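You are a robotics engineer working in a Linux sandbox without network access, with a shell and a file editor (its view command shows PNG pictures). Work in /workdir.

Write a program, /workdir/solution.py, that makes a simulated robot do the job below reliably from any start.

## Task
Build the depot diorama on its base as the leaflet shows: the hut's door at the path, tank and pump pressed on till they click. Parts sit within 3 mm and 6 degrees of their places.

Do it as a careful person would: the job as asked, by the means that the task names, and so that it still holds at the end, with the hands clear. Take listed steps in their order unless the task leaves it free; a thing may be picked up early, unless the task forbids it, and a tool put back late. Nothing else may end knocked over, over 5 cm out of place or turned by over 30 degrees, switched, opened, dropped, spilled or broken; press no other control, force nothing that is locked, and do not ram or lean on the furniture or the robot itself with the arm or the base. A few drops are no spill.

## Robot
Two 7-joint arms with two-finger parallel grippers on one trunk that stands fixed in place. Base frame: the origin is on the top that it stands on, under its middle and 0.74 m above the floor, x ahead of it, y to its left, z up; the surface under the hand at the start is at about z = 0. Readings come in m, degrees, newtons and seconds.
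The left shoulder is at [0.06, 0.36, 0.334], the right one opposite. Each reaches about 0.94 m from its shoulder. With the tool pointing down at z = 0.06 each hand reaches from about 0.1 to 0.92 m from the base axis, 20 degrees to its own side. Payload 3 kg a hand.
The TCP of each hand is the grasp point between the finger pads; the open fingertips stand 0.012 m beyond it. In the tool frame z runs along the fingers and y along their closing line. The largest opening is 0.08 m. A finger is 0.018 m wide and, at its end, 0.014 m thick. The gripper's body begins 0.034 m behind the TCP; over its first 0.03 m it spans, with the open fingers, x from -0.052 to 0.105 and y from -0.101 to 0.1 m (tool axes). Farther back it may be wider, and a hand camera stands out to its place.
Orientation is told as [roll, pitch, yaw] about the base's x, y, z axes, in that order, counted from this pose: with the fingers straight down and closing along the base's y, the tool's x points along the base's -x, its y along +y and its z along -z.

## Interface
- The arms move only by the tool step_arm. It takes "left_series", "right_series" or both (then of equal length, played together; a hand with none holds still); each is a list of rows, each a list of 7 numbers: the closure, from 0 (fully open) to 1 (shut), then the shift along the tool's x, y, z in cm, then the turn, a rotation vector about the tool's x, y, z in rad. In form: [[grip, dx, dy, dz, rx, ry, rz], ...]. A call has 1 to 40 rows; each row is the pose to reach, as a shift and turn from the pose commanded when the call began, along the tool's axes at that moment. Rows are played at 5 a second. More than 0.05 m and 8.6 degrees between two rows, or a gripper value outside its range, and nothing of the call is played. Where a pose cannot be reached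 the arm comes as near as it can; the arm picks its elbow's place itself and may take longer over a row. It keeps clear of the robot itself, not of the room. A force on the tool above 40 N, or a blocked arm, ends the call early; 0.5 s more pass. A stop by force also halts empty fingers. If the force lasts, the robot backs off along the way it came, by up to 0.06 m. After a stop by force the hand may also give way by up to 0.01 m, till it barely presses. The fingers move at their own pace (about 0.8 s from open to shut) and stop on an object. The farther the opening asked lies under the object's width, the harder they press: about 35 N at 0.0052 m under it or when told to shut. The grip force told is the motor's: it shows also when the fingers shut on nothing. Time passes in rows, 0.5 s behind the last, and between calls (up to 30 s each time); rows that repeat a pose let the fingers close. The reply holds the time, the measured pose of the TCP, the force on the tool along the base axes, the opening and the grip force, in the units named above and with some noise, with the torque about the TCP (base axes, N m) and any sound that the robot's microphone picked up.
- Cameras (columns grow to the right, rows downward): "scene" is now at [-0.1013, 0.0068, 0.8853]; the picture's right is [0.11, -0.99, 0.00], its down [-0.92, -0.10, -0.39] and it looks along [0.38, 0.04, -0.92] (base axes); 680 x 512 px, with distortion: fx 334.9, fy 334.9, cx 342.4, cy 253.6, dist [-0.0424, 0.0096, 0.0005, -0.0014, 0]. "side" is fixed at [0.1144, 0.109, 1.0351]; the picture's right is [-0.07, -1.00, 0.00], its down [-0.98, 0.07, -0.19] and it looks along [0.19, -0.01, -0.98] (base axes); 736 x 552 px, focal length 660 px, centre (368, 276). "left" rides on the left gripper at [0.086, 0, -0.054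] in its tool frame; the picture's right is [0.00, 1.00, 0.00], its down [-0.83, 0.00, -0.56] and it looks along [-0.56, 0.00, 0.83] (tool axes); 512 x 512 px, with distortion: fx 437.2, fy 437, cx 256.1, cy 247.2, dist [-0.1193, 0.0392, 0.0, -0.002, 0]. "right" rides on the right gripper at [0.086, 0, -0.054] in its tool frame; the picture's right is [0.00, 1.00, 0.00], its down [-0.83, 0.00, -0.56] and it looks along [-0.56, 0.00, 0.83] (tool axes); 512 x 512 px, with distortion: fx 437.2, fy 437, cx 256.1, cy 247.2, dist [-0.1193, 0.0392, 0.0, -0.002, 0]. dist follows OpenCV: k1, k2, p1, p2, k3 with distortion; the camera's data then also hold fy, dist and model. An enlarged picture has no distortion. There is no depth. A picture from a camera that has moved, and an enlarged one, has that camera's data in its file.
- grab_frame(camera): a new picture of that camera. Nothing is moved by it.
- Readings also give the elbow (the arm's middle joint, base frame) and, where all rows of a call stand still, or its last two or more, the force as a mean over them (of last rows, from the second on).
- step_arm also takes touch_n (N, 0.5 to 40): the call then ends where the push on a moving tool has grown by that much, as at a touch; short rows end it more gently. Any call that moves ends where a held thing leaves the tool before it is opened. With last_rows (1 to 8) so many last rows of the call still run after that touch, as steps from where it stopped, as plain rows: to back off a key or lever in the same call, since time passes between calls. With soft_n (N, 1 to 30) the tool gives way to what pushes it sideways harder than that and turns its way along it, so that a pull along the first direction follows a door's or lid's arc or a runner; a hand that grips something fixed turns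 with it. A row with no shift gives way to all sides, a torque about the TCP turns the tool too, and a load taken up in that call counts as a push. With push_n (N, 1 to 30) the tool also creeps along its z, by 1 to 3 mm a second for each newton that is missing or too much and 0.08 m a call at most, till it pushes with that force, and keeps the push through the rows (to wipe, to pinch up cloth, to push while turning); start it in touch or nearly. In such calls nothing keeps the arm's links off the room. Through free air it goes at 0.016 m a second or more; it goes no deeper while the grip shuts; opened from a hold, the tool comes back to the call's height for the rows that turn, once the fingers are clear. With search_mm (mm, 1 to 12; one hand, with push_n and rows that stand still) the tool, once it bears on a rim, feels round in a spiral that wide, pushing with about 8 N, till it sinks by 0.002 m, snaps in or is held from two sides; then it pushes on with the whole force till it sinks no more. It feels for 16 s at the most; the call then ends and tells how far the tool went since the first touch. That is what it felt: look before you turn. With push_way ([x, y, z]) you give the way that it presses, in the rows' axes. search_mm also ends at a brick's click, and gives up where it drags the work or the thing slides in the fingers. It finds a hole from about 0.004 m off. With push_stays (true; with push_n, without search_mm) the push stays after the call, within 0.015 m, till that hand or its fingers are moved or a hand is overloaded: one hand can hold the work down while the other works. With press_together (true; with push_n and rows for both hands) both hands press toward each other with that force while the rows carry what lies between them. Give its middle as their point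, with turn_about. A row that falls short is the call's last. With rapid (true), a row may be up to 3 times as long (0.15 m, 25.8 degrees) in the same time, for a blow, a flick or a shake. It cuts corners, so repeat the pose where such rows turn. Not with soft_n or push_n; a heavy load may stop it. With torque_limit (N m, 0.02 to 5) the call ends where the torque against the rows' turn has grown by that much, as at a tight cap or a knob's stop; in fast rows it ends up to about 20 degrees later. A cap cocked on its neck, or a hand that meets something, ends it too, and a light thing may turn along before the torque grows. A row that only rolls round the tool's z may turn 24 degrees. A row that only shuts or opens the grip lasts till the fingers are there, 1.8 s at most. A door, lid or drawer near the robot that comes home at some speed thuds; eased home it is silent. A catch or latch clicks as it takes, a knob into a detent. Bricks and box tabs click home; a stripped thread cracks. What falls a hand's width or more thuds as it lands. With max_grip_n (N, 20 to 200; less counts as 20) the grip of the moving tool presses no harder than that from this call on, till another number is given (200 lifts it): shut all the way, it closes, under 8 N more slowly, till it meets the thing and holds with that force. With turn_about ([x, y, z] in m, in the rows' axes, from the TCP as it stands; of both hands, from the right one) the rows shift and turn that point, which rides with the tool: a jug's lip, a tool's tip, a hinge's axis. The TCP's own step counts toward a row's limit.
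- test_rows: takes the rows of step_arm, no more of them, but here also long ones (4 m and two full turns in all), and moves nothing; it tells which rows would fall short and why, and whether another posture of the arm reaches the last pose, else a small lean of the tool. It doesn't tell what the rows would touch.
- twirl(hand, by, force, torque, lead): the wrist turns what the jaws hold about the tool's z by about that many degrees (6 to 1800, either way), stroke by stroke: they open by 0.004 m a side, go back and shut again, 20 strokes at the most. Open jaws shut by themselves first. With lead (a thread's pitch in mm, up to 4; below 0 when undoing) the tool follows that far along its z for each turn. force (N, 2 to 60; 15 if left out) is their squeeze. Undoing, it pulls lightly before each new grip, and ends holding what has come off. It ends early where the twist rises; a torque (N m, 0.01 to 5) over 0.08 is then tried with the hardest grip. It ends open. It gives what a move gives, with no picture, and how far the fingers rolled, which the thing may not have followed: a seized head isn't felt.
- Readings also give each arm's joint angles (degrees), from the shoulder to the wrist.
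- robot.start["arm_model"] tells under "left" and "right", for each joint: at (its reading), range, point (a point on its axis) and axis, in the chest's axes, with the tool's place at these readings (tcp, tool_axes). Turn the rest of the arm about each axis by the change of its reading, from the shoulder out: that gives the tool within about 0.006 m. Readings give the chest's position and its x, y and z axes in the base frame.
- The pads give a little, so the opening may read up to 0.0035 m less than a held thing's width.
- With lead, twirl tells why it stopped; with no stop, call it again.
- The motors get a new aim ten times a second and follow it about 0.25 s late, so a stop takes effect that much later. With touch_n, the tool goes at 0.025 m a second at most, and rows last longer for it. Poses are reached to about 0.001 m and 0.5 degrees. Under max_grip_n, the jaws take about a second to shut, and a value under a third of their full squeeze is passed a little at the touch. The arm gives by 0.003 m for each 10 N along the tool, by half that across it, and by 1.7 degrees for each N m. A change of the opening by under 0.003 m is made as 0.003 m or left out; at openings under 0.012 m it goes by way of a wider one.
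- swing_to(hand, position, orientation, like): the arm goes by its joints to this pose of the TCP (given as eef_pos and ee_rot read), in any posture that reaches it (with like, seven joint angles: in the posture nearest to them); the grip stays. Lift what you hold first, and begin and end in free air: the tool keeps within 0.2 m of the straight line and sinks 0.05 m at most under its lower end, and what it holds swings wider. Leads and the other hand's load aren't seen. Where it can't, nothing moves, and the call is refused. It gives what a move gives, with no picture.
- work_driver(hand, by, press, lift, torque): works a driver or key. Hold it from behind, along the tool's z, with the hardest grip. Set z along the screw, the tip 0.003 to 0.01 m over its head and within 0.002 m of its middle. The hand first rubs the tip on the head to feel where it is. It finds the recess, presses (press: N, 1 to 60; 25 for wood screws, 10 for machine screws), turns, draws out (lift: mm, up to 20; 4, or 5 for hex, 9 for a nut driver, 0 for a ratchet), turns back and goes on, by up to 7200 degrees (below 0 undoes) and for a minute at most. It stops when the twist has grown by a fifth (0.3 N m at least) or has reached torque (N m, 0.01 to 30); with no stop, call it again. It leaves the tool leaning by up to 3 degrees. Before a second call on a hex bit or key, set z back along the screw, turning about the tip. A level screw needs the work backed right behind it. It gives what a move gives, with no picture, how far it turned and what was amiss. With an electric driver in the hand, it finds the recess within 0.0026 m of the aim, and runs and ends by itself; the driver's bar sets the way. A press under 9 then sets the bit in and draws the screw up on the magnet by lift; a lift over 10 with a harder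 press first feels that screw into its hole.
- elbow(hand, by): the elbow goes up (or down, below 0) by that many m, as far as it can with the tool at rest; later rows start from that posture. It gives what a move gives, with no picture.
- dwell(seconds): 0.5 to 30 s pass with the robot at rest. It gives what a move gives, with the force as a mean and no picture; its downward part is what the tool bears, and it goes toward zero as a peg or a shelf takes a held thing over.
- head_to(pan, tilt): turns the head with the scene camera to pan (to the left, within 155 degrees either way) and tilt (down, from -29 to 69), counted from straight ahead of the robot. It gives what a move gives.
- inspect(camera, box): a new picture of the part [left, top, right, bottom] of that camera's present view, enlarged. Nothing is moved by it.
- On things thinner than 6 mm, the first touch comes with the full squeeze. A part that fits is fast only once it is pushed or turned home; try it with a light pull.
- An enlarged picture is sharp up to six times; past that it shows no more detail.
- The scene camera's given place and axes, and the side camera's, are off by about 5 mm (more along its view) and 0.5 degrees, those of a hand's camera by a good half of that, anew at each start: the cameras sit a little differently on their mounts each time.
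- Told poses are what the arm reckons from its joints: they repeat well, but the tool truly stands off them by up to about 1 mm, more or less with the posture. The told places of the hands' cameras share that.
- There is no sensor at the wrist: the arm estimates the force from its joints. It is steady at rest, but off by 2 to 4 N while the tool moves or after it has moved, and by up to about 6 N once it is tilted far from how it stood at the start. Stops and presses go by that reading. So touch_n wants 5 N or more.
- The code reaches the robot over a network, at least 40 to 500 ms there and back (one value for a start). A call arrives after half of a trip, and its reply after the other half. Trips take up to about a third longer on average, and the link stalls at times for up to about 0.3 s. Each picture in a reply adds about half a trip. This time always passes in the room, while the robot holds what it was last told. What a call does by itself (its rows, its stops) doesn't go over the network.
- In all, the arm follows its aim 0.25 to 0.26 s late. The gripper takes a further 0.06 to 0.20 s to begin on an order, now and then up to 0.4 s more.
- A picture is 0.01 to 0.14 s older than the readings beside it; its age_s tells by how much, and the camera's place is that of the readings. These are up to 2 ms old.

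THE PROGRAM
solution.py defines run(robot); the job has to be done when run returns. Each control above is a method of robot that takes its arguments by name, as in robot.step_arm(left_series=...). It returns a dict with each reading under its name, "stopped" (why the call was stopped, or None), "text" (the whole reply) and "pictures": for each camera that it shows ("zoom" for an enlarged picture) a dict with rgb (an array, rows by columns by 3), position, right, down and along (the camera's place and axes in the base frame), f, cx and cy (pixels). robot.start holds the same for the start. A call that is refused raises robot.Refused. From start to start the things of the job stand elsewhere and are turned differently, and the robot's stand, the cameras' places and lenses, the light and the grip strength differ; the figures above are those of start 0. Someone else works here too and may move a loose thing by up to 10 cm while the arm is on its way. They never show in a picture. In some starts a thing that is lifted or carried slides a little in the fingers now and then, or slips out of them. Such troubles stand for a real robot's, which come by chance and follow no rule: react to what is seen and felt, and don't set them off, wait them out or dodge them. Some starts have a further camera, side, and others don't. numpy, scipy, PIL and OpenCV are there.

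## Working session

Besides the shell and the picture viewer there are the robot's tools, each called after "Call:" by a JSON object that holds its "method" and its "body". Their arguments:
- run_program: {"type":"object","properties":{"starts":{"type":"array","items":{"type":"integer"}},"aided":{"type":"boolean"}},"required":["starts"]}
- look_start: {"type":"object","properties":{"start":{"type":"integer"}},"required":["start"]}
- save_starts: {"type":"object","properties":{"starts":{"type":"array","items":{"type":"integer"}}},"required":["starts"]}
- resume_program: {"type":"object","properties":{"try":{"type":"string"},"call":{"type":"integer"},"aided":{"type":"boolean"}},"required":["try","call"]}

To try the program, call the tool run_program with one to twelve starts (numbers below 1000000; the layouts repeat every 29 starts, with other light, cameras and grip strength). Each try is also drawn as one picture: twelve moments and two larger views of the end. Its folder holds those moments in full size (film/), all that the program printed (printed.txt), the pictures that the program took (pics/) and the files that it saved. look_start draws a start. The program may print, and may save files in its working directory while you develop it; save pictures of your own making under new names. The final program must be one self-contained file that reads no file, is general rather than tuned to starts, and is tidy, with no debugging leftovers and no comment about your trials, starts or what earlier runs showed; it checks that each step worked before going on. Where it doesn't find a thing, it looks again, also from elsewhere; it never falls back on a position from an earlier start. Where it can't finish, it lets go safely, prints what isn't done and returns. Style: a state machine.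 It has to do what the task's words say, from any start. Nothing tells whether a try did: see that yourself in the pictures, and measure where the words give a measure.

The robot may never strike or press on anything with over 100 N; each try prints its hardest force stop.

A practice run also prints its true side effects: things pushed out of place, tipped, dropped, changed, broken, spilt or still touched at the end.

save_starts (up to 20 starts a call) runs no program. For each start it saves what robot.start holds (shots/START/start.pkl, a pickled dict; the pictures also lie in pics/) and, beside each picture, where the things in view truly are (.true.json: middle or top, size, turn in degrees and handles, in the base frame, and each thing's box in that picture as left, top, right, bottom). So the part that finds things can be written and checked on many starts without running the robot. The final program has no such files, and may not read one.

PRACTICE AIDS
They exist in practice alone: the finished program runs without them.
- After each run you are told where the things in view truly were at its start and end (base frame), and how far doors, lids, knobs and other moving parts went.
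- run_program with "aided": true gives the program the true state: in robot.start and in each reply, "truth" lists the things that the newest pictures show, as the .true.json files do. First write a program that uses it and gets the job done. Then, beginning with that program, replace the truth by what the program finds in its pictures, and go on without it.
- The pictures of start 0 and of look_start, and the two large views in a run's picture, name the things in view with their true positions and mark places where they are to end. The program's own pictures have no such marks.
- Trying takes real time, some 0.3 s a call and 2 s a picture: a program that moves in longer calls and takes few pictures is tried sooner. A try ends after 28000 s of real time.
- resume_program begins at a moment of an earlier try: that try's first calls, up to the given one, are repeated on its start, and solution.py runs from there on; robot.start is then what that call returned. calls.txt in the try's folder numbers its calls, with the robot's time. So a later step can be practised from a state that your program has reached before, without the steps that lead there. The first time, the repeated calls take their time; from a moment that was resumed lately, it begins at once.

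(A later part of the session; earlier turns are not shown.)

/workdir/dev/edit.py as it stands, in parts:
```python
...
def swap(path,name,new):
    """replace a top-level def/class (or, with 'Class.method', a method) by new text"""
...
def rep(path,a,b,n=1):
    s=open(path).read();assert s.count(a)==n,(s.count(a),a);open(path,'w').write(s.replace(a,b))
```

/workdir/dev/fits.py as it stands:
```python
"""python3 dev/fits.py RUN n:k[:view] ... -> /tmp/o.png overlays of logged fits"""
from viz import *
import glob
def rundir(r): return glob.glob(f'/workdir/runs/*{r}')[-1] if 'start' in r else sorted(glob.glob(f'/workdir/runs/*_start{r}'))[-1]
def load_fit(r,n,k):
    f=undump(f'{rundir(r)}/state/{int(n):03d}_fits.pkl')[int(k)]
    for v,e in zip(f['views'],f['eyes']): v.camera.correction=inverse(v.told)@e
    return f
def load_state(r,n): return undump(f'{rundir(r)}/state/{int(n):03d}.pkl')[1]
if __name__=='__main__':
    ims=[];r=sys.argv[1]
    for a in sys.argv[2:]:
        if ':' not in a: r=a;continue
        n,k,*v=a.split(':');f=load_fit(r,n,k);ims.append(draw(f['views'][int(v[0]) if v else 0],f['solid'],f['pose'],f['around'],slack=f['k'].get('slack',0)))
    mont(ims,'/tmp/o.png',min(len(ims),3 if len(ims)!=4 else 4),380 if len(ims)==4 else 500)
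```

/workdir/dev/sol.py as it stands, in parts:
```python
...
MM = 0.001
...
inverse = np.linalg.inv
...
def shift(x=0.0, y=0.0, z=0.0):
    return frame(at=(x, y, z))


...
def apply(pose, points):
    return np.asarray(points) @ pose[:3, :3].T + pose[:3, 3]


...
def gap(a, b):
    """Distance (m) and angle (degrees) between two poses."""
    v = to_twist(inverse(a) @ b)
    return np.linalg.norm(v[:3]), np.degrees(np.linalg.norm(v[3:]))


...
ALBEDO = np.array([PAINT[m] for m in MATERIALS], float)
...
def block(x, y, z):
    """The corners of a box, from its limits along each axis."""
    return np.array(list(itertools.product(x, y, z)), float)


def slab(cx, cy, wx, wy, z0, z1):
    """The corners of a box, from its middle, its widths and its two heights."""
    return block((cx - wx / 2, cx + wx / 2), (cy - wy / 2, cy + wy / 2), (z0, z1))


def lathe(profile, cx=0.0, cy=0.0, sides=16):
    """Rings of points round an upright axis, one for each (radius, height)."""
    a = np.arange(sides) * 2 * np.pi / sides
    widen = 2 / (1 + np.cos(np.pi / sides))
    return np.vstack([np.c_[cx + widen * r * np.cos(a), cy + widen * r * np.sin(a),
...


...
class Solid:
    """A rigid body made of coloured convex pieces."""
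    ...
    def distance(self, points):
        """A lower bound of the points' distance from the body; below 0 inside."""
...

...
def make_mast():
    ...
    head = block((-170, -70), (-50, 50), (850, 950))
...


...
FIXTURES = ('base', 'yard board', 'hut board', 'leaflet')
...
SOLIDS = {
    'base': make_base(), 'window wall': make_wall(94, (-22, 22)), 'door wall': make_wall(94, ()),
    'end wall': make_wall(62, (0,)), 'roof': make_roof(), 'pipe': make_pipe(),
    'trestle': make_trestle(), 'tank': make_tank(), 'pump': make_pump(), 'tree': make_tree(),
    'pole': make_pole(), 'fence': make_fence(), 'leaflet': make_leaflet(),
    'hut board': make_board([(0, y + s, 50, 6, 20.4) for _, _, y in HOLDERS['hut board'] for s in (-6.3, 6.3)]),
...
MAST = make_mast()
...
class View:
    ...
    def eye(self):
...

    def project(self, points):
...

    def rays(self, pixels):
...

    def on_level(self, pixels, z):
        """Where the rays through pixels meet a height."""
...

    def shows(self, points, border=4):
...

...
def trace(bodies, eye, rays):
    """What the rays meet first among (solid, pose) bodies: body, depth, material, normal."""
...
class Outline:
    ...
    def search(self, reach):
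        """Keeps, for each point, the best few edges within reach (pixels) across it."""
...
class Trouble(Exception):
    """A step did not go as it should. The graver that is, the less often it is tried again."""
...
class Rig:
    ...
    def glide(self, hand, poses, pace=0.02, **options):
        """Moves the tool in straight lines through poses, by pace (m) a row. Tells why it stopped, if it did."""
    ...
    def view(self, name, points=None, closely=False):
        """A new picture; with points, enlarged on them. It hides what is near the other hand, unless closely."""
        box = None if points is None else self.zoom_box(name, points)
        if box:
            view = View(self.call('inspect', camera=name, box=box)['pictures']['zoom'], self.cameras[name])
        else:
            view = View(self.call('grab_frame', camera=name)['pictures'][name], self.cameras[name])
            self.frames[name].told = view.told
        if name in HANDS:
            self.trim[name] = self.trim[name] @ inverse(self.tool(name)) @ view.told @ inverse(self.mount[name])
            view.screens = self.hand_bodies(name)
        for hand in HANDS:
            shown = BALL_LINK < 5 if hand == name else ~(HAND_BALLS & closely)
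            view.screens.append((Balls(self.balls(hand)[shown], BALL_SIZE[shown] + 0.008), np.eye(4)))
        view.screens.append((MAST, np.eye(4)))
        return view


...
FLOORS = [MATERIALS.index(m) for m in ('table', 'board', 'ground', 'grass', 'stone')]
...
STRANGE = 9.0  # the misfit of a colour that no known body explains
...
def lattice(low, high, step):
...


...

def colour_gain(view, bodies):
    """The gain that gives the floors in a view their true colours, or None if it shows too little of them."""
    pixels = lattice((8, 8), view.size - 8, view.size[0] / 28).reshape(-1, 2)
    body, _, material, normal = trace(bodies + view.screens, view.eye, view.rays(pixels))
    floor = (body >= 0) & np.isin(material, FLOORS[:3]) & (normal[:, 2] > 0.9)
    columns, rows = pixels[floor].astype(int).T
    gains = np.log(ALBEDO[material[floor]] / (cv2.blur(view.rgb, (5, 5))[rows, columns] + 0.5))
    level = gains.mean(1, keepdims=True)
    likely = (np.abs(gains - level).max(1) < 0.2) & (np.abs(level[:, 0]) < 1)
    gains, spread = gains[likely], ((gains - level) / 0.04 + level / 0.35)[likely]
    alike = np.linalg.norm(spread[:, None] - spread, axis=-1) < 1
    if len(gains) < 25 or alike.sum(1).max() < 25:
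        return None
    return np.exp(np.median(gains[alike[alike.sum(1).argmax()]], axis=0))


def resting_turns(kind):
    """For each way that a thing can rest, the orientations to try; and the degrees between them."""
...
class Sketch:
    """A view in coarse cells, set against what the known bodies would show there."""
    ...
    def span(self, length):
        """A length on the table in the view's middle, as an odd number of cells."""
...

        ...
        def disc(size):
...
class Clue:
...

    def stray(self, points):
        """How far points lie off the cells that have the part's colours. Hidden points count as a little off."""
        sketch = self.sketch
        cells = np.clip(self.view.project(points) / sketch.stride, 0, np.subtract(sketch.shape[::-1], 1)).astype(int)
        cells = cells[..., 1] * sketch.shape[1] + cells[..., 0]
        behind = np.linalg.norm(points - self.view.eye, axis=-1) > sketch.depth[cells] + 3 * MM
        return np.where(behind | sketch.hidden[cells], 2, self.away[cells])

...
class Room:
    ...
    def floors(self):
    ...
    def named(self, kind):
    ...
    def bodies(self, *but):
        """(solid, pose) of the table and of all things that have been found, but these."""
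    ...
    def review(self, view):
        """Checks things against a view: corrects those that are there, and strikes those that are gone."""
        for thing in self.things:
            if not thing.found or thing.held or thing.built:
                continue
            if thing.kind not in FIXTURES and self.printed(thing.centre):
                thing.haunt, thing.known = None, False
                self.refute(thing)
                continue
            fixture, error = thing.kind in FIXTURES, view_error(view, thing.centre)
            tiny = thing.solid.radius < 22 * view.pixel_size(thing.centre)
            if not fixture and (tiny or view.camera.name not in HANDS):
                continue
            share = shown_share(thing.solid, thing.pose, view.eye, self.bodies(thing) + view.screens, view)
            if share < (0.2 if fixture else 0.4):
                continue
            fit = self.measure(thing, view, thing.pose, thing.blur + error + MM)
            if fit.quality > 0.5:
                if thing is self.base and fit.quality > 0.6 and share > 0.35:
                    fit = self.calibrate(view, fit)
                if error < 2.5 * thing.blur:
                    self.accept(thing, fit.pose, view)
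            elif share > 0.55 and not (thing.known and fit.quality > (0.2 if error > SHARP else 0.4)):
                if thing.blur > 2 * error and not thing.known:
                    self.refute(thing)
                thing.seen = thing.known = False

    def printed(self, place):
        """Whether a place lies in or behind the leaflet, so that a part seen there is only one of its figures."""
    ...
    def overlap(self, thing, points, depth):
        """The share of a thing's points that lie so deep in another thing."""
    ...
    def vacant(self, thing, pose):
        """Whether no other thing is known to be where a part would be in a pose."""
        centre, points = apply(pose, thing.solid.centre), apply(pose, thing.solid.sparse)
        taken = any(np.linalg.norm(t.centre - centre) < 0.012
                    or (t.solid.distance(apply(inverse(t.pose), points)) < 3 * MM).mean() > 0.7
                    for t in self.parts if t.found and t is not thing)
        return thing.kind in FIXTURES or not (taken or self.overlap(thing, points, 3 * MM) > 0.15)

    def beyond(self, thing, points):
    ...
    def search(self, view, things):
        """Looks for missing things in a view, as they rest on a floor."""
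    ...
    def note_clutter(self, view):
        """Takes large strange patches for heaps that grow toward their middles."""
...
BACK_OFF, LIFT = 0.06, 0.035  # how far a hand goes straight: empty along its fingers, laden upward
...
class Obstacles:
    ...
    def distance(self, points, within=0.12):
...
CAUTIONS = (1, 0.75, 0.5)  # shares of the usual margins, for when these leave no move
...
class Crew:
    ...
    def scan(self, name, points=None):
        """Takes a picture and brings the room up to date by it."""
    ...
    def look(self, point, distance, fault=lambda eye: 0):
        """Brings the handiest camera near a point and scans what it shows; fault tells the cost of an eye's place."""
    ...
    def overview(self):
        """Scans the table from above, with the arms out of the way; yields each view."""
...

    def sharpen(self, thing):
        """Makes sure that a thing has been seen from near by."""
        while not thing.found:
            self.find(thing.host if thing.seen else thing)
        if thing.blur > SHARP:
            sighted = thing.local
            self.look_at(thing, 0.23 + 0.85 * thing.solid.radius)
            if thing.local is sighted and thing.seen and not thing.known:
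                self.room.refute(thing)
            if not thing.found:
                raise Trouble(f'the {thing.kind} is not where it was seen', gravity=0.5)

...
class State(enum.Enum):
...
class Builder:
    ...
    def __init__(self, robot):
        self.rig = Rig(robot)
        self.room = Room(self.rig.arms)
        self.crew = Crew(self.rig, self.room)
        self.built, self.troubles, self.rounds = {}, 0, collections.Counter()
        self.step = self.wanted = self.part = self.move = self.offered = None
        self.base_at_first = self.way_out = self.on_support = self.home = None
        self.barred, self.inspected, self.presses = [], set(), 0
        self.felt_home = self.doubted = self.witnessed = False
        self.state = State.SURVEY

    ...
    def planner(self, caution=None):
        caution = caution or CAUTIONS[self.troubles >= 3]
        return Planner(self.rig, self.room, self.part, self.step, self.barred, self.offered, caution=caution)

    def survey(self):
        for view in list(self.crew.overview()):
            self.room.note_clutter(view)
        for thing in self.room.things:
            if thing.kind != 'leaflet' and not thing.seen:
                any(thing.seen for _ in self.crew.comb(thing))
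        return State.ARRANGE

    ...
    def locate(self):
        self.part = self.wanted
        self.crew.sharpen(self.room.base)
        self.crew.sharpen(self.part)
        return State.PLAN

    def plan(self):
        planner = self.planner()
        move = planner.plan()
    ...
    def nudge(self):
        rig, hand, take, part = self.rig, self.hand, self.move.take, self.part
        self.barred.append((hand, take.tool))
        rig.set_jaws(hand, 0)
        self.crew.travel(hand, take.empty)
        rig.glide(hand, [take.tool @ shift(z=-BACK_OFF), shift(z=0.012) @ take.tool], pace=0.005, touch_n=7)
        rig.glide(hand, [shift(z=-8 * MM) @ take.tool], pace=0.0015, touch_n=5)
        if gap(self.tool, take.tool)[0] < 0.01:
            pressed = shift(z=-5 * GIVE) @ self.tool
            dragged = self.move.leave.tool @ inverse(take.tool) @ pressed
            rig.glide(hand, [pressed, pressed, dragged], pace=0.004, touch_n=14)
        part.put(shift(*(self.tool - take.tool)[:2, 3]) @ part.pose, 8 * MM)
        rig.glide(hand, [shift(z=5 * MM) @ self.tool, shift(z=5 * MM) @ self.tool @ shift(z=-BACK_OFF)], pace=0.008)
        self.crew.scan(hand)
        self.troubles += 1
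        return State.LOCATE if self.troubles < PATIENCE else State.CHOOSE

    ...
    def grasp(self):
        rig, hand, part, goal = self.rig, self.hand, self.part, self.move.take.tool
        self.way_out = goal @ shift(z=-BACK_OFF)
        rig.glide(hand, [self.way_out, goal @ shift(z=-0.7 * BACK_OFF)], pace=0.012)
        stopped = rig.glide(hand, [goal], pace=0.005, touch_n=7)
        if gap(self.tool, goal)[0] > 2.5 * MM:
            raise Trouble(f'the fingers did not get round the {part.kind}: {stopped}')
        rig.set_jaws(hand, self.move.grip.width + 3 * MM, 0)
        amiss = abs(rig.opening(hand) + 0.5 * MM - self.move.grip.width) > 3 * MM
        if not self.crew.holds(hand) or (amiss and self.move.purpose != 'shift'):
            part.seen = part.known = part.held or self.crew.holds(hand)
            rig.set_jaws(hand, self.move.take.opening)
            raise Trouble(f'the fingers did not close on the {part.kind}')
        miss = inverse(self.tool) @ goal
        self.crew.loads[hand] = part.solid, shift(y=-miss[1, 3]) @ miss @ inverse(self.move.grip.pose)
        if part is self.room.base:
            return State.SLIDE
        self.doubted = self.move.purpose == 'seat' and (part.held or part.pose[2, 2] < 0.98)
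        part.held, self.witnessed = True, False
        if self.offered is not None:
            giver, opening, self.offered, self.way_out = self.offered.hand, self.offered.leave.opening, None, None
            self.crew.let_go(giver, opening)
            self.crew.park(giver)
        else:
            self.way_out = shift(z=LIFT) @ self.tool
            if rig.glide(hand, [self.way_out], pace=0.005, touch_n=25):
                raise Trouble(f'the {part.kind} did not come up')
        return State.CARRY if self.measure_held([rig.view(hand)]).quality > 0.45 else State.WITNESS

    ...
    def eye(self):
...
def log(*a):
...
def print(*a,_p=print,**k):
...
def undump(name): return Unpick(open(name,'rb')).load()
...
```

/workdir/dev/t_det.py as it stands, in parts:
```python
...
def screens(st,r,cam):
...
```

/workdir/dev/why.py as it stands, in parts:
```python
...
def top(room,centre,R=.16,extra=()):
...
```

```bash
cd /workdir/dev; cat > tmp1.py <<'E'
from why3 import *
b=load_state('031_start77',2);room=b.room
print([(t.kind,t.seen,t.seen and (t.centre*1000).round().tolist()) for t in room.things[:5]])
F=undump('/workdir/runs/031_start77/state/001_fits.pkl');V=[]
for f in F:
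    if not any(f['views'][0].rgb is v.rgb or np.array_equal(f['views'][0].rgb,v.rgb) for v in V) and f['views'][0].screens: V.append(f['views'][0])
ims=[top(load_state('031_start77',191).room,np.array([.33,.1,0]),.4)]
for v in V:
    room.heaps=np.zeros((0,3));room.note_clutter(v);H=room.heaps;n=(np.linalg.norm(H[:,:2]-[.305,.155],axis=1)<.03).sum();print(v.camera.name,len(H),n,v.used)
    if n: ims.append(cv2.resize(v.rgb[...,::-1],(400,400)))
cv2.imwrite('/tmp/o.png',np.hstack(ims[:3]))
E
rm -f /tmp/o.png; python3 tmp1.py; sed -n '1,/^\[2\]/p' ../runs/031_start77/log.txt | grep -E "grab|inspect|hut board q=0.[4-9]" | cut -c1-90 | head -30
```

```text
[('base', True, [343.0, 28.0, 34.0]), ('yard board', True, [333.0, -272.0, 12.0]), ('hut board', True, [316.0, 320.0, 10.0]), ('leaflet', True, [628.0, -29.0, 133.0]), ('window wall', True, [330.0, 445.0, 36.0])]
scene 5338 0 [1.13 1.14 1.22]
scene 529 0 [1.18 1.18 1.27]
scene 929 0 [1.15 1.16 1.24]
scene 388 0 [1.25 1.26 1.34]
scene 2926 0 [1.3 1.3 1.4]
left 6193 84 [0.95 1.06 1.33]
right 2334 0 [0.91 0.91 0.97]
right 0 0 [0.92 0.92 0.97]
right 0 0 [0.82 0.82 0.86]
right 0 0 [0.84 0.84 0.89]
right 0 0 [1.   1.   1.05]
right 3581 0 [0.86 0.86 0.91]
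right 0 0 [0.98 0.98 1.04]
right 0 0 [1.03 1.03 1.09]
right 2375 0 [0.92 0.92 0.97]
right 1457 0 [0.84 0.84 0.89]
right 2328 0 [0.92 0.92 0.97]
right 0 0 [0.85 0.85 0.89]
  4 grab_frame {'camera': 'scene'}  
    fit#14 fitted hut board q=0.73 n=444 d=[-2.06 -3.65  6.21] [ 0.22 -0.33  3.05]
    fit#15 fitted hut board q=0.74 n=441 d=[-2.2  -0.19  6.47] [ 0.23 -0.28 -3.54]
  5 inspect {'camera': 'scene', 'box': [318, 225, 558, 405]}  {'2.77 times; it has an f, c
  6 inspect {'camera': 'scene', 'box': [133, 232, 372, 412]}  {'2.80 times; it has an f, c
    fit#45 fitted hut board q=0.94 n=392 d=[-4.54 -3.51  0.21] [ 0.1  -0.1  -0.18]
  7 inspect {'camera': 'scene', 'box': [314, 132, 523, 289]}  {'3.20 times; it has an f, c
  8 inspect {'camera': 'scene', 'box': [155, 139, 363, 296]}  {'3.22 times; it has an f, c
    fit#71 fitted hut board q=0.95 n=438 d=[ 1.14 -1.82  0.05] [-0.   -0.02  0.04]
  9 grab_frame {'camera': 'left'}  
  10 grab_frame {'camera': 'right'}  
  12 grab_frame {'camera': 'right'}  
  14 grab_frame {'camera': 'right'}  
  17 grab_frame {'camera': 'right'}  
  19 grab_frame {'camera': 'right'}  
  21 grab_frame {'camera': 'right'}  
  24 grab_frame {'camera': 'right'}  
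  27 grab_frame {'camera': 'right'}  
  30 grab_frame {'camera': 'right'}  
  32 grab_frame {'camera': 'right'}  
  35 grab_frame {'camera': 'right'}  
  37 grab_frame {'camera': 'right'}  
    fit#729 fitted hut board q=0.61 n=157 d=[-6.6   7.49 -0.01] [ 0.   -0.07  3.28]
    fit#730 fitted hut board q=0.57 n=142 d=[ 0.33  2.32 -0.08] [ 0.   -0.07 -3.32]
```

View /tmp/o.png

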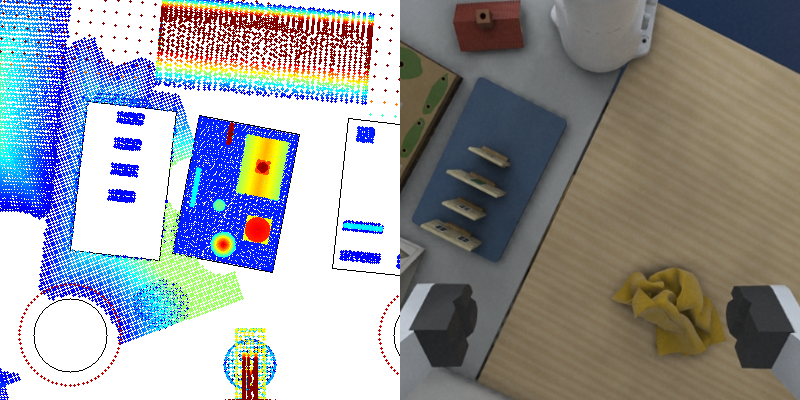

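```bash
cd /workdir/dev; cat > tmp1.py <<'E'
from fits import *
C=[]
for d in sorted(glob.glob('/workdir/runs/02[678]_start*')+glob.glob('/workdir/runs/03*')):
    b=load_state(d.split('/')[-1],100)
    for c in b.rig.cameras.values(): g=np.log(c.gain);C.append(g-g.mean())
C=np.array(C);np.set_printoptions(precision=3);print(np.percentile(C,[0,5,50,95,100],axis=0),np.percentile(C[:,2]-C[:,0],[0,5,50,95,100]))
E
python3 tmp1.py; grep -n -A3 "'table'" ../src/b_shapes.py | head -8; L=../runs/031_start79/log.txt; a=$(grep -n -m1 'PLAN pump' $L | cut -d: -f1); sed -n "$a,+150p" $L | grep -E "^\[.*(PLAN|GRASP|NUDGE)|move |touch_n|pump q=0.[5-9]|!!" | cut -c1-165 | head -42
```

```text
[[-0.104 -0.042 -0.028]
 [-0.07  -0.03   0.008]
 [-0.024 -0.018  0.044]
 [ 0.012 -0.007  0.082]
 [ 0.052  0.006  0.111]] [-0.08  -0.001  0.067  0.154  0.215]
5:    'table': (128, 128, 128), 'ground': (114, 96, 70), 'grass': (68, 83, 49),
6-    'stone': (114, 110, 104), 'post': (56, 45, 33), 'plinth': (50, 39, 31),
7-    'hole': (21, 13, 8), 'steel': (116, 113, 111), 'board': (57, 71, 89),
8-    'holder': (96, 77, 50), 'wall': (142, 132, 104), 'frame': (160, 157, 153),
--
325:TABLE = Solid([('table', block((-100, 800), (-1500, 1500), (-30, 0)))])
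326-MAST = make_mast()
327-
[102] PLAN pump call=298 t=540 cpu=78
    move offer right cost 8.2 lean 25/38 w20.6 open28 grip [11.24  0.    1.46] rpy[  0.  -67.5   0. ]
    fit#1 fitted pump q=0.74 n=196 d=[-5.53  1.3  -0.15] [ 2.32 -0.5  -1.07]
!! Could not go to the part and check that it is still there: there is no room at the pump.
[106] PLAN pump call=304 t=570 cpu=101
    move drag left cost 9.4 lean 0/0 w0.0 open12 grip [1000.    0.    0.] rpy[0. 0. 0.]
[107] NUDGE pump call=304 t=570 cpu=109
  316 step_arm {'touch_n': 7} l [ 271.27 -200.41   49.75] F[ 1.1 -0.6  0.3] o0.0 rows11 T[ 0.17  0.1  -0.1 ]  
  317 step_arm {'touch_n': 5} l [ 270.57 -200.71   38.55] F[-0.5  0.8  1.5] o0.0 rows14 T[-0.03 -0.04  0.11] stopped in row 10 (left hand): touch 
  318 step_arm {'touch_n': 14} l [ 287.07 -263.11   38.15] F[-0.6  0.7  3.6] o0.0 rows19 T[ 0.11 -0.12 -0.15]  
    fit#3 fitted pump q=0.65 n=230 d=[ 0.47 -1.1  -0.56] [ 1.98 -0.69 -2.58]
    fit#5 fitted pump q=0.64 n=230 d=[ 0.55 -1.13 -0.6 ] [ 1.78 -0.64 -2.69]
    fit#7 fitted pump q=0.64 n=225 d=[ 1.14 -0.53 -0.77] [ 1.26 -0.48  7.03]
    fit#9 fitted pump q=0.64 n=227 d=[ 1.16 -0.55 -0.7 ] [ 1.46 -0.53  7.13]
[109] PLAN pump call=320 t=611 cpu=110
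    move rest left cost 3.7 lean 16/14 w17.8 open31 grip [ 5.4   0.   20.25] rpy[  0. -75.  -0.]
    fit#1 fitted pump q=0.83 n=203 d=[ 0.25  0.35 -0.16] [-1.44  0.55 -0.61]
[111] GRASP pump call=326 t=649 cpu=167
  328 step_arm {'touch_n': 7} l [ 271.   -244.47   65.87] F[ 0.1 -2.3  0.2] o31.1 rows9 T[ 0.25  0.1  -0.14] stopped in row 2 (left hand): touch 
!! Could not grip it and lift it: the fingers did not get round the pump: stopped in row 2 (left hand): the force on the tool changed by as much as was asked; the co
  329 step_arm {'touch_n': 25} l [ 269.7  -247.97   80.57] F[-1.4 -1.5  0.1] o31.1 rows4 T[ 0.08 -0.02  0.  ]  
[114] PLAN pump call=329 t=654 cpu=167
    move rest left cost 4.9 lean 7/6 w17.5 open31 grip [-4.8   0.   20.58] rpy[ 0.  82.5  0. ]
    fit#1 fitted pump q=0.64 n=242 d=[ 0.32 -0.17 -0.43] [-0.06  0.08  0.04]
[116] GRASP pump call=335 t=694 cpu=199
  337 step_arm {'touch_n': 7} l [ 273.24 -238.6    65.95] F[-0.5 -1.1  0.7] o31.1 rows9 T[ 0.05  0.07 -0.03] stopped in row 2 (left hand): touch 
!! Could not grip it and lift it: the fingers did not get round the pump: stopped in row 2 (left hand): the force on the tool changed by as much as was asked; the co
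  338 step_arm {'touch_n': 25} l [ 273.04 -238.1    82.35] F[-0.2 -0.4 -0.6] o31.1 rows4 T[ 0.02 -0.08 -0.14]  
[119] PLAN pump call=338 t=700 cpu=199
    move rest right cost 4.9 lean 7/6 w17.5 open31 grip [ 5.22 -0.   20.57] rpy[  0.  -82.5  -0. ]
    fit#1 fitted pump q=0.79 n=203 d=[-0.73  0.04  0.46] [ 0.03 -0.03 -0.02]
```

```bash
cd /workdir/dev; L=../runs/031_start79/log.txt; sed -n '/^\[121\]/,/^\[135\]/p' $L | grep -E "^\[.*(PLAN|GRASP|NUDGE)|move |step_arm" | cut -c1-150 | head -20; python3 things.py 031_start79 102,111,121,131 'fence|pump'; ls ../runs/031_start79/pics | grep -E "^(4[0-9][0-9]|3[6-9][0-9])_.*png" | tr '\n' ' '; rm -f /tmp/o.png; python3 fits.py 031_start79 103:1 110:1 120:1
```

```text
[121] GRASP pump call=350 t=742 cpu=223
  351 step_arm  r [ 273.7  -237.34   65.37] F[ 0.9 -3.3 19.2] o30.9 rows3 T[0.02 0.51 0.04]  
  352 step_arm {'touch_n': 7} r [ 274.09 -237.44   64.86] F[-0.1 -1.9 11. ] o31.1 rows9 T[-0.01  0.25 -0.15] stopped in row 2 (right hand): the force 
  353 step_arm {'touch_n': 25} r [ 272.1  -238.74   81.77] F[-0.1 -0.5 -1.2] o31.1 rows4 T[ 0.05  0.02 -0.22]  {'stops so far': '1, the hardest at 50 
[124] PLAN pump call=353 t=747 cpu=223
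    move rest left cost 4.8 lean 14/14 w19.0 open27 grip [ 5.46 -0.   30.18] rpy[  0. -75.  -0.]
  354 step_arm  l [332.02 458.68 547.53] F[-0.8  1.2  0.1] o27.1 rows2 T[-0.11 -0.21 -0.02]  {'stops so far': '1, the hardest at 50 N'}
[126] GRASP pump call=365 t=795 cpu=259
  366 step_arm  l [ 274.63 -233.24   63.44] F[-2.2  0.4 -0.4] o27.1 rows3 T[ 0.   -0.19 -0.06]  {'stops so far': '1, the hardest at 50 N'}
  367 step_arm {'touch_n': 7} l [ 276.63 -227.74   41.44] F[-0.8 -0.6  2. ] o26.9 rows9 T[-0.01 -0.11 -0.13] stopped in row 7 (left hand): touch {'sto
  368 step_arm {'touch_n': 25} l [ 272.43 -236.54   81.94] F[-0.4 -0.6 -0.5] o27.1 rows9 T[-0.01  0.15 -0.06]  {'stops so far': '1, the hardest at 50 
[129] PLAN pump call=368 t=802 cpu=259
    move rest left cost 4.4 lean 7/6 w17.5 open36 grip [ 4.7  -0.   20.59] rpy[ -0.  -82.5   0. ]
  369 step_arm  l [ 272.63 -236.54   81.74] F[-0.2 -0.6 -0.5] o35.9 rows2 T[0.11 0.16 0.07]  {'stops so far': '1, the hardest at 50 N'}
[131] GRASP pump call=373 t=833 cpu=284
  374 step_arm  l [ 273.43 -235.99   63.86] F[-0.5 -1.7  1.5] o35.9 rows3 T[ 0.1  -0.15  0.06]  {'stops so far': '1, the hardest at 50 N'}
  375 step_arm {'touch_n': 7} l [ 274.83 -231.89   22.66] F[ 0.7 -1.7  1.5] o35.9 rows9 T[ 0.03  0.06 -0.01]  {'stops so far': '1, the hardest at 50 N
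  376 step_arm  l [ 274.63 -231.89   22.56] F[ 0.1 -1.3  1.4] o18.9 rows3 T[ 0.01  0.04 -0.01]  {'stops so far': '1, the hardest at 50 N'}
  377 step_arm {'touch_n': 25} l [ 274.93 -231.19   57.76] F[-1.1 -1.2  0.2] o18.9 rows7 T[ 0.16 -0.11 -0.08]  {'stops so far': '1, the hardest at 50 
    move rest left cost 1.6 lean 7/10 w19.6 open36 grip [ 5.92  0.05 18.43] rpy[-19.71 -78.82  14.87]
-- 102 PLAN
  pump        [ 276. -190.   18.] tilt93 yaw-108 blur2.3 sk  <
  fence       [ 298. -161.   33.] tilt0 yaw-88 blur2.1 sk  
  fence       [ 237. -164.   33.] tilt0 yaw-87 blur3.2 sk  
-- 111 GRASP
  pump        [ 276. -228.   17.] tilt91 yaw-106 blur1.6 sk  <
  fence       [ 294. -160.   33.] tilt1 yaw-83 blur1.5 sk  
  fence       [ 234. -167.   33.] tilt0 yaw-83 blur1.6 sk  
-- 121 GRASP
  pump        [ 276. -228.   17.] tilt91 yaw-109 blur1.6 sk  <
  fence       [ 293. -153.   33.] tilt1 yaw-83 blur1.4 sk  
  fence       [ 234. -167.   33.] tilt1 yaw-83 blur1.5 sk  
-- 131 GRASP
  pump        [ 276. -227.   18.] tilt91 yaw-123 blur1.6 sk  <
  fence       [ 293. -153.   33.] tilt0 yaw-83 blur1.5 sk  
  fence       [ 232. -166.   33.] tilt5 yaw-83 blur1.5 sk  
366_left.png 373_left.png 383_left.png 399_right.png 415_left.png 424_left.png 429_left.png 434_left.png 435_left.png 438_zoom.png 444_left.png 450_left.png 462_right.png 467_right.png 471_right.png 477_left.png 485_left.png 489_left.png 490_left.png 492_zoom.png 494_left.png 496_left.png 497_zoom.png 
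```

View /tmp/o.png

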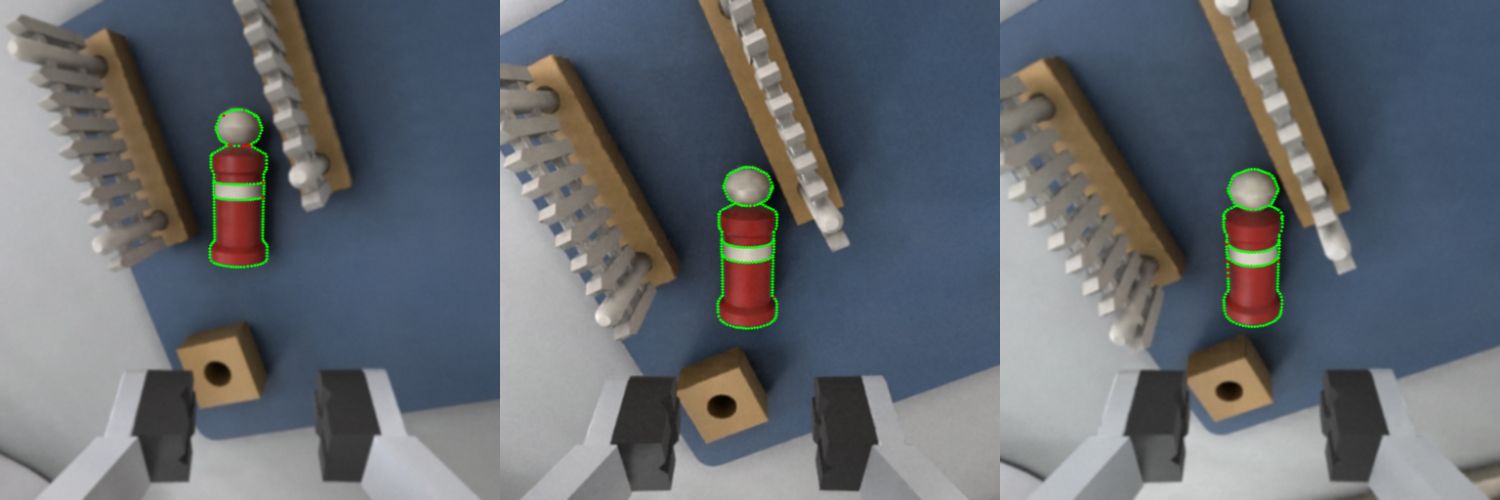

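```bash
cd /workdir/dev; L=../runs/031_start77/log.txt; a=$(grep -n -m1 'PLAN roof' $L | cut -d: -f1); sed -n "$((a-8)),+75p" $L | grep -E "^\[.*(PLAN|GRASP)|move |roof q=0.[4-9]|rows3" | cut -c1-125 | head -24;  python3 things.py 031_start77 2,$(grep -m4 'GRASP roof' $L | sed -E 's/\[([0-9]+).*/\1/' | tr '\n' ',' | sed 's/,$//') roof | grep roof;  L=../runs/031_start74/log.txt; grep -E -A1 "PLAN pipe" $L | grep -v '^--' | cut -c1-60 | tr '\n' ' '; python3 things.py 031_start74 2,$(grep 'PLAN pipe' $L | sed -E 's/\[([0-9]+).*/\1/' | tr '\n' ',' | sed 's/,$//') pipe | grep pipe
```

```text
[58] PLAN roof call=215 t=468 cpu=183
    move seat right cost 10.7 lean 0/0 w22.0 open43 grip [-0.   0.  52.5] rpy[180.   0.  90.]
    fit#1 fitted roof q=0.92 n=262 d=[-2.09  0.69 -0.14] [-0.08 -0.25  0.62]
[60] GRASP roof call=220 t=475 cpu=184
  221 step_arm  r [120.11 172.16  95.39] F[-1.1  0.4  0.2] o42.9 rows3 T[ 0.03 -0.07 -0.05]  
  223 step_arm  r [119.71 171.36  52.69] F[ 0.  -0.2  1. ] o29.7 rows3 T[-0.07 -0.18  0.08]  
[63] PLAN roof call=225 t=484 cpu=184
    move seat right cost 10.8 lean 0/0 w22.0 open43 grip [ 0.   0.  52.5] rpy[180.   0.  90.]
    fit#0 fitted roof q=0.94 n=265 d=[ 0.55  1.01 -0.28] [ 0.36 -0.16  0.  ]
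[65] GRASP roof call=231 t=495 cpu=185
  232 step_arm  r [120.46 173.04  95.42] F[-0.6  0.5  0.3] o42.7 rows3 T[-0.22  0.04 -0.05]  
  234 step_arm  r [119.85 172.55  52.42] F[ 0.5 -0.1  0. ] o29.7 rows3 T[ 0.18 -0.13 -0.05]  
[68] PLAN roof call=236 t=505 cpu=185
    move seat right cost 12.9 lean 0/0 w22.0 open43 grip [-0.   0.  52.5] rpy[180.   0.  90.]
    fit#0 fitted roof q=0.94 n=263 d=[-0.65  0.29 -0.13] [-0.02  0.02  0.1 ]
[70] GRASP roof call=239 t=508 cpu=186
  240 step_arm  r [119.97 172.99  94.17] F[-0.3  0.   1.1] o42.7 rows3 T[-0.04 -0.03  0.04]  
  242 step_arm  r [119.77 172.89  52.57] F[-0.8  0.4 -0.5] o29.7 rows3 T[ 0.09 -0.13  0.05]  
[73] PLAN roof call=244 t=518 cpu=187
    move seat right cost 3.9 lean 0/0 w22.0 open38 grip [ 0. -0. 43.] rpy[180.   0. 180.]
    fit#0 fitted roof q=0.86 n=334 d=[ 0.26 -0.75  0.56] [-0.1   0.09 -0.01]
[75] GRASP roof call=249 t=527 cpu=187
  250 step_arm  r [120.14 172.12  85.85] F[-0.3  1.  -0.3] o37.6 rows3 T[-0.24 -0.08 -0.04]  
  252 step_arm  r [120.04 172.43  43.94] F[-0.2 -0.8 -0.6] o21.8 rows3 T[ 0.09 -0.03 -0.07]  
  roof        [121. 171.  25.] tilt0 yaw114 blur3.3 sk  
  roof        [120. 172.  25.] tilt0 yaw114 blur1.8 sk  <
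  roof        [120. 173.  24.] tilt0 yaw114 blur1.8 sk  <
  roof        [120. 173.  24.] tilt0 yaw114 blur1.8 sk  <
  roof        [120. 172.  25.] tilt0 yaw114 blur1.7 sk  <
[65] PLAN pipe call=194 t=322 cpu=52 !! Could not choose the hand and the grip: no grip on the pi [68] PLAN pipe call=198 t=338 cpu=61 !! Could not choose the hand and the grip: no grip on the pi [71] PLAN pipe call=200 t=348 cpu=70 !! Could not choose the hand and the grip: no grip on the pi [86] PLAN pipe call=232 t=404 cpu=82 !! Could not choose the hand and the grip: no grip on the pi [89] PLAN pipe call=235 t=415 cpu=88     move drag left cost 16.6 lean 50/50 w0.0 open12 grip [10 [92] PLAN pipe call=249 t=452 cpu=98     move seat right cost 5.2 lean 43/52 w16.6 open28 grip [- [96] PLAN pipe call=269 t=494 cpu=108     move shift left cost 6.4 lean 44/44 w41.1 open53 grip [  [101] PLAN pipe call=299 t=553 cpu=125     move seat left cost 1.6 lean 7/8 w16.6 open28 grip [ 0.3   pipe        [91.  5.  7.] tilt85 yaw92 blur13.1 s  
  pipe        [49. 13.  7.] tilt85 yaw-64 blur2.9 sk  <
  pipe        [52.  9.  7.] tilt85 yaw-72 blur2.2 sk  <
  pipe        [55. 10. 10.] tilt96 yaw99 blur2.3 sk  <
  pipe        [50.  7.  7.] tilt86 yaw-71 blur2.2 sk  <
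  pipe        [54.  3.  7.] tilt85 yaw-76 blur2.3 sk  <
  pipe        [97. 34. 10.] tilt96 yaw85 blur2.4 sk  <
  pipe        [57.  1.  9.] tilt103 yaw99 blur2.2 sk  <
  pipe        [ 442. -187.   29.] tilt1 yaw-26 blur2.4 sk  <
```

```bash
cd /workdir/dev; ls ../runs/031_start74/pics | grep -E "^2[0-9][0-9]_.*png" | tr '\n' ' '; cat > tmp1.py <<'E'
from fits import *
ims=[];VV=[]
for n in (64,67,70,85,88,90,93,95,97):
    try: F=undump(f'/workdir/runs/031_start74/state/{n:03d}_fits.pkl')
    except FileNotFoundError: continue
    ks=[k for k,f in enumerate(F) if f['solid'] is SOLIDS['pipe']]
    if not ks: continue
    f=load_fit('031_start74',n,ks[-1]);v=f['views'][0];print(n,(v.eye*1000).round(),end=';')
    if any(np.linalg.norm(v.eye-u.eye)<.06 for u in VV): continue
    VV.append(v);im=np.clip(v.rgb[...,::-1]*1.8,0,255).astype(np.uint8).copy()
    for a,b in MAST.edges:
        if max(a[2],b[2])<.11: cv2.line(im,*[tuple(map(int,p)) for p in v.project(np.array([a,b]))],(0,255,0),1)
    c=v.project(np.array([.03,0,.03])).astype(int);M=np.float32([[1.3,0,200-1.3*c[0]],[0,1.3,200-1.3*c[1]]]);ims.append(cv2.warpAffine(im,M,(400,400)))
cv2.imwrite('/tmp/o.png',np.hstack(ims[:4]))
E
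rm -f /tmp/o.png; python3 tmp1.py
```

```text
206_right.png 212_right.png 216_right.png 218_right.png 229_right.png 234_right.png 236_right.png 248_left.png 254_left.png 258_left.png 260_left.png 261_zoom.png 271_left.png 274_left.png 284_left.png 288_left.png 290_left.png 67 [213. 108. 172.];70 [217. 105. 172.];88 [240.  10. 166.];90 [152.  20. 158.];93 [104.  68. 160.];95 [242.  -5. 173.];
```

View /tmp/o.png

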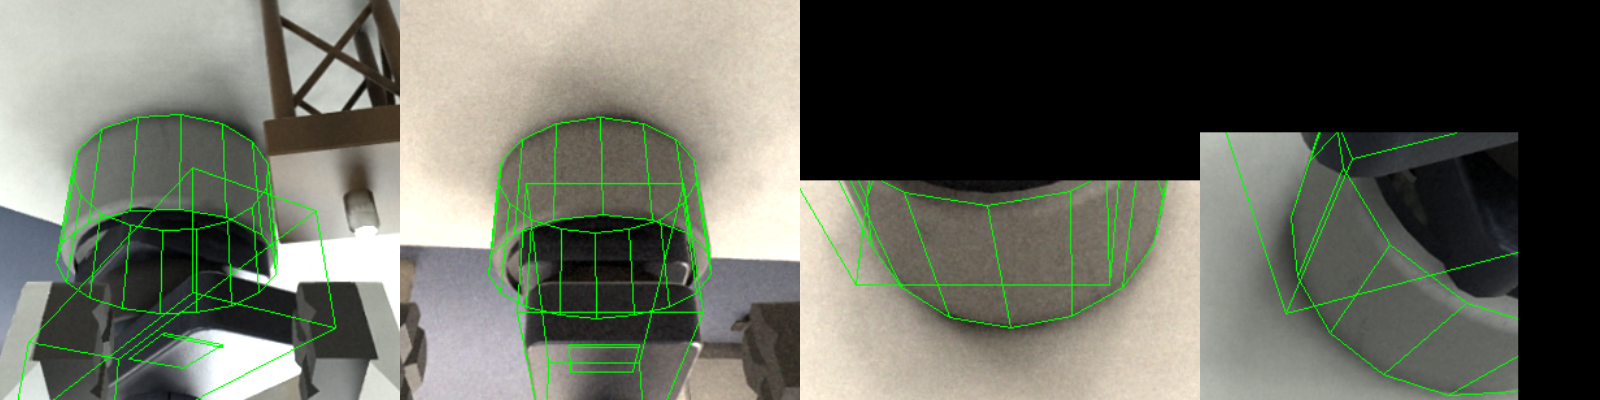

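```bash
cd /workdir/dev; cp sol.py /tmp/sol_old.py; cat > tmp0.py <<'E'
from edit import *
b='../src/b_shapes.py';e='../src/e_rig.py';f='../src/f_search.py';g='../src/g_room.py';k='../src/k_crew.py';l='../src/l_build.py'
swap(b,'make_mast','''def make_mast(margin):
    foot, bracket = lathe([(50 + margin, 0), (50 + margin, 50)]), slab(-24, 0, 192 + 2 * margin, 56 + 2 * margin, 50, 97)
    post = np.vstack([slab(8, 0, 32, 26, 90, 91), slab(-165, 0, 32, 26, 850, 851)])
    head = block((-170, -70), (-50, 50), (850, 950))
    return Solid([('robot', piece) for piece in (foot, post, bracket, head)], 8)
'''.replace("foot, bracket = lathe([(50 + margin, 0), (50 + margin, 50)]), slab","foot = lathe([(50 + margin, 0), (50 + margin, 50)])\n    bracket = slab"))
rep(b,'MAST = make_mast()\n',"MAST = make_mast(0)\nMAST_SCREEN = make_mast(9)  # what is left out of pictures: the mast with the shadow round its foot\n")
rep(e,'view.screens.append((MAST, np.eye(4)))','view.screens.append((MAST_SCREEN, np.eye(4)))')
swap(f,'colour_gain','''def colour_gain(view, bodies):
    """The gain that gives the floors in a view their true colours, or None if it shows too little of them.

    Spots of floor vote for it. A gain that tints strongly counts less, for it may come from a top of another colour.
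    """
    pixels = lattice((8, 8), view.size - 8, view.size[0] / 28).reshape(-1, 2)
    body, _, material, normal = trace(bodies + view.screens, view.eye, view.rays(pixels))
    floor = (body >= 0) & np.isin(material, FLOORS[:3]) & (normal[:, 2] > 0.9)
    columns, rows = pixels[floor].astype(int).T
    gains = np.log(ALBEDO[material[floor]] / (cv2.blur(view.rgb, (5, 5))[rows, columns] + 0.5))
    level = gains.mean(1, keepdims=True)
    likely = (np.abs(gains - level).max(1) < 0.2) & (np.abs(level[:, 0]) < 1)
    gains, tints, spread = gains[likely], (gains - level)[likely], ((gains - level) / 0.04 + level / 0.35)[likely]
    alike = np.linalg.norm(spread[:, None] - spread, axis=-1) < 1
    votes = (alike.sum(1) >= 25) * (alike @ np.exp(-(tints ** 2).sum(1) / 0.1 ** 2))
    return np.exp(np.median(gains[alike[votes.argmax()]], axis=0)) if votes.max(initial=0) > 3 else None
''')
swap(f,'Sketch.clutter','''    def disc(self, size):
        return cv2.getStructuringElement(cv2.MORPH_ELLIPSE, (self.span(size),) * 2)

    def patches(self):
        """Cells that the known bodies explain badly, with the small gaps between them."""
        odd = ((self.misfit > STRANGE / 3) & ~self.hidden).reshape(self.shape)
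        return cv2.morphologyEx(odd.astype(np.uint8), cv2.MORPH_CLOSE, self.disc(0.02))

    def clutter(self):
        """Cells in patches that are larger than any part."""
        patches = self.patches()
        core = cv2.blur(patches.astype(np.float32), (self.span(0.13),) * 2, borderType=cv2.BORDER_REPLICATE) > 0.75
        return (cv2.dilate(core.astype(np.uint8), self.disc(0.1)) & patches).astype(bool)

    def heaps(self):
        """Points on the clutter, which is taken to grow toward its middles."""
        clutter = self.clutter()
        inward = cv2.distanceTransform(clutter.astype(np.uint8), cv2.DIST_L2, 3)[clutter] / self.span(1.0)
        points = self.view.on_level(self.pixels(np.argwhere(clutter)[:, ::-1]), 0.01)
        return np.c_[points[:, :2], np.minimum(0.012 + 0.45 * inward, 0.08)]

    def cells(self, points):
        """The numbers of the cells that show points, or that are nearest to them."""
        cells = np.clip(self.view.project(points) / self.stride, 0, np.subtract(self.shape[::-1], 1)).astype(int)
        return cells[..., 1] * self.shape[1] + cells[..., 0]

    def bare(self, points):
        """At which points on the table, and round them, the view shows nothing but the table."""
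        free = (self.material == FLOORS[0]) & (cv2.dilate(self.patches(), self.disc(0.02)).ravel() == 0)
        return self.view.shows(points) & free[self.cells(points)]
''')
swap(f,'Clue.stray','''    def stray(self, points):
        """How far points lie off the cells that have the part's colours. Hidden points count as a little off."""
        cells = self.sketch.cells(points)
        behind = np.linalg.norm(points - self.view.eye, axis=-1) > self.sketch.depth[cells] + 3 * MM
        return np.where(behind | self.sketch.hidden[cells], 2, self.away[cells])
''')
swap(g,'Room.note_clutter','''    def note_clutter(self, views):
        """Notes the heaps of unknown things that views show, save where one of them shows the bare table."""
        sketches = [Sketch(view, self.bodies(), 6 * MM) for view in views]
        heaps = np.vstack([sketch.heaps() for sketch in sketches])
        self.heaps = heaps[~np.any([sketch.bare(heaps * [1, 1, 0]) for sketch in sketches], axis=0)]
''')
rep(l,'''        for view in list(self.crew.overview()):
            self.room.note_clutter(view)
''','''        self.room.note_clutter(list(self.crew.overview()))
''')
swap(g,'Room.printed','''    def illusory(self, thing, pose):
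        """Whether a part in a pose would be in the mast, or in or behind the leaflet: a shadow, or a printed figure."""
        leaflet, points = self.named('leaflet'), apply(pose, thing.solid.sparse)
        distances = MAST.distance(points)
        if leaflet.seen:
            local = np.minimum(apply(inverse(leaflet.pose), points), (np.inf, 0, np.inf))
            distances = np.minimum(distances, leaflet.solid.distance(local) + 4 * MM)
        return thing.kind not in FIXTURES and (distances < -MM).mean() > 0.2
''')
rep(g,"if thing.kind not in FIXTURES and self.printed(thing.centre):","if self.illusory(thing, thing.pose):")
rep(g,'''        return thing.kind in FIXTURES or not (taken or self.overlap(thing, points, 3 * MM) > 0.15)
''','''        taken = taken or self.overlap(thing, points, 3 * MM) > 0.15 or self.illusory(thing, pose)
        return thing.kind in FIXTURES or not taken
''')
rep(l,"caution = caution or CAUTIONS[self.troubles >= 3]","caution = caution or CAUTIONS[(self.troubles >= 3) + (self.troubles >= 6)]")
rep(k,'''    def sharpen(self, thing):
''','''    def resurvey(self, part):
        """Finds the loose things round a part anew, for they may have been shifted along with it."""
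        room = self.room
        near = [t for t in room.floors[1:] + room.parts if t.found and not (t.built or t.held or t is part)
                and np.linalg.norm(t.centre - part.centre) < t.solid.radius + 0.08]
        for thing in near:
            thing.seen = False
        try:
            if near:
                self.look(np.mean([t.centre for t in near], axis=0), 0.38)
        finally:
            for thing in near:
                thing.seen = thing.seen or room.vacant(thing, thing.pose)

    def sharpen(self, thing):
''')
rep(l,"self.felt_home = self.doubted = self.witnessed = False","self.felt_home = self.doubted = self.witnessed = self.jostled = False")
rep(l,'''        self.crew.sharpen(self.room.base)
        self.crew.sharpen(self.part)
        return State.PLAN''','''        self.crew.sharpen(self.room.base)
        if self.jostled and self.part.found:
            self.jostled = False
            self.crew.resurvey(self.part)
        self.crew.sharpen(self.part)
        return State.PLAN''')
rep(l,'''        self.crew.scan(hand)
        self.troubles += 1
''','''        self.crew.scan(hand)
        self.jostled, self.troubles = True, self.troubles + 1
''')
rep(l,'''        rig.glide(hand, [self.way_out, goal @ shift(z=-0.7 * BACK_OFF)], pace=0.012)
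        stopped = rig.glide(hand, [goal], pace=0.005, touch_n=7)
        if gap(self.tool, goal)[0] > 2.5 * MM:
            raise Trouble(f'the fingers did not get round the {part.kind}: {stopped}')
''','''        if not rig.glide(hand, [self.way_out, goal @ shift(z=-0.7 * BACK_OFF)], pace=0.005, touch_n=12):
            rig.glide(hand, [goal], pace=0.005, touch_n=7)
        if gap(self.tool, goal)[0] > 2.5 * MM:
            self.jostled = True
            raise Trouble(f'the fingers were stopped on their way round the {part.kind}')
''')
E
python3 tmp0.py; python3 build.py debug; python3 lint.py
cat > tmp1.py <<'E'
from why3 import *
import re,inspect
src=open('/tmp/sol_old.py').read();old=re.search(r'def colour_gain.*?\n\n\n',src,re.S)[0].replace('def colour_gain','def old_gain');exec(old)
for r,n in (('030_start62',2),('027_start39',2),('031_start74',65),('031_start74',68),('031_start74',71),('031_start74',96)):
    b=load_state(r,n);print([t.kind for t in b.room.parts if t.found and b.room.illusory(t,t.pose)],end=' ')
print();N=0;D=[]
for d in sorted(glob.glob('/workdir/runs/028_start*')+glob.glob('/workdir/runs/031*')):
    r=d.split('/')[-1];room=load_state(r,4).room;V=[]
    for f in undump(d+'/state/001_fits.pkl'):
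        v=f['views'][0]
        if v.screens and not any(v is u for u in V): V.append(v)
    V=V[:7]
    for v in V:
        a,c=old_gain(v,room.bodies()),colour_gain(v,room.bodies());N+=1
        if a is not None and c is not None: D.append(np.abs(np.log(a/c)).max())
        if (a is None)!=(c is None) or (a is not None and D[-1]>.1): print(r,v.camera.name,a,c,load_state(r,100).rig.cameras[v.camera.name].gain)
    before=room.heaps;room.note_clutter(V);print(f'({len(before)}>{len(room.heaps)})',end='')
    if r.endswith('77') or r.endswith('50'):
        after=room.heaps;ims=globals().setdefault('ims',[])
        for H in (before,after): room.heaps=H;ims.append(top(room,np.array([.33,-.15,0]),.7))
print(N,np.percentile(D,[50,90,99]));cv2.imwrite('/tmp/o.png',np.hstack(ims))
E
rm -f /tmp/o.png; python3 tmp1.py
```

```text
unused globals ['_']
unused attrs ['gravity']
long lines 0 of 3087
['roof'] ['roof'] ['pipe'] [] [] [] Traceback (most recent call last):
  File "/workdir/dev/tmp1.py", line 7, in <module>
    for d in sorted(glob.glob('/workdir/runs/028_start*')+glob.glob('/workdir/runs/031*')):
                    ^^^^
NameError: name 'glob' is not defined. Did you forget to import 'glob'?
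```

View /tmp/o.png

```text
The path /tmp/o.png does not exist. Please provide a valid path.
```

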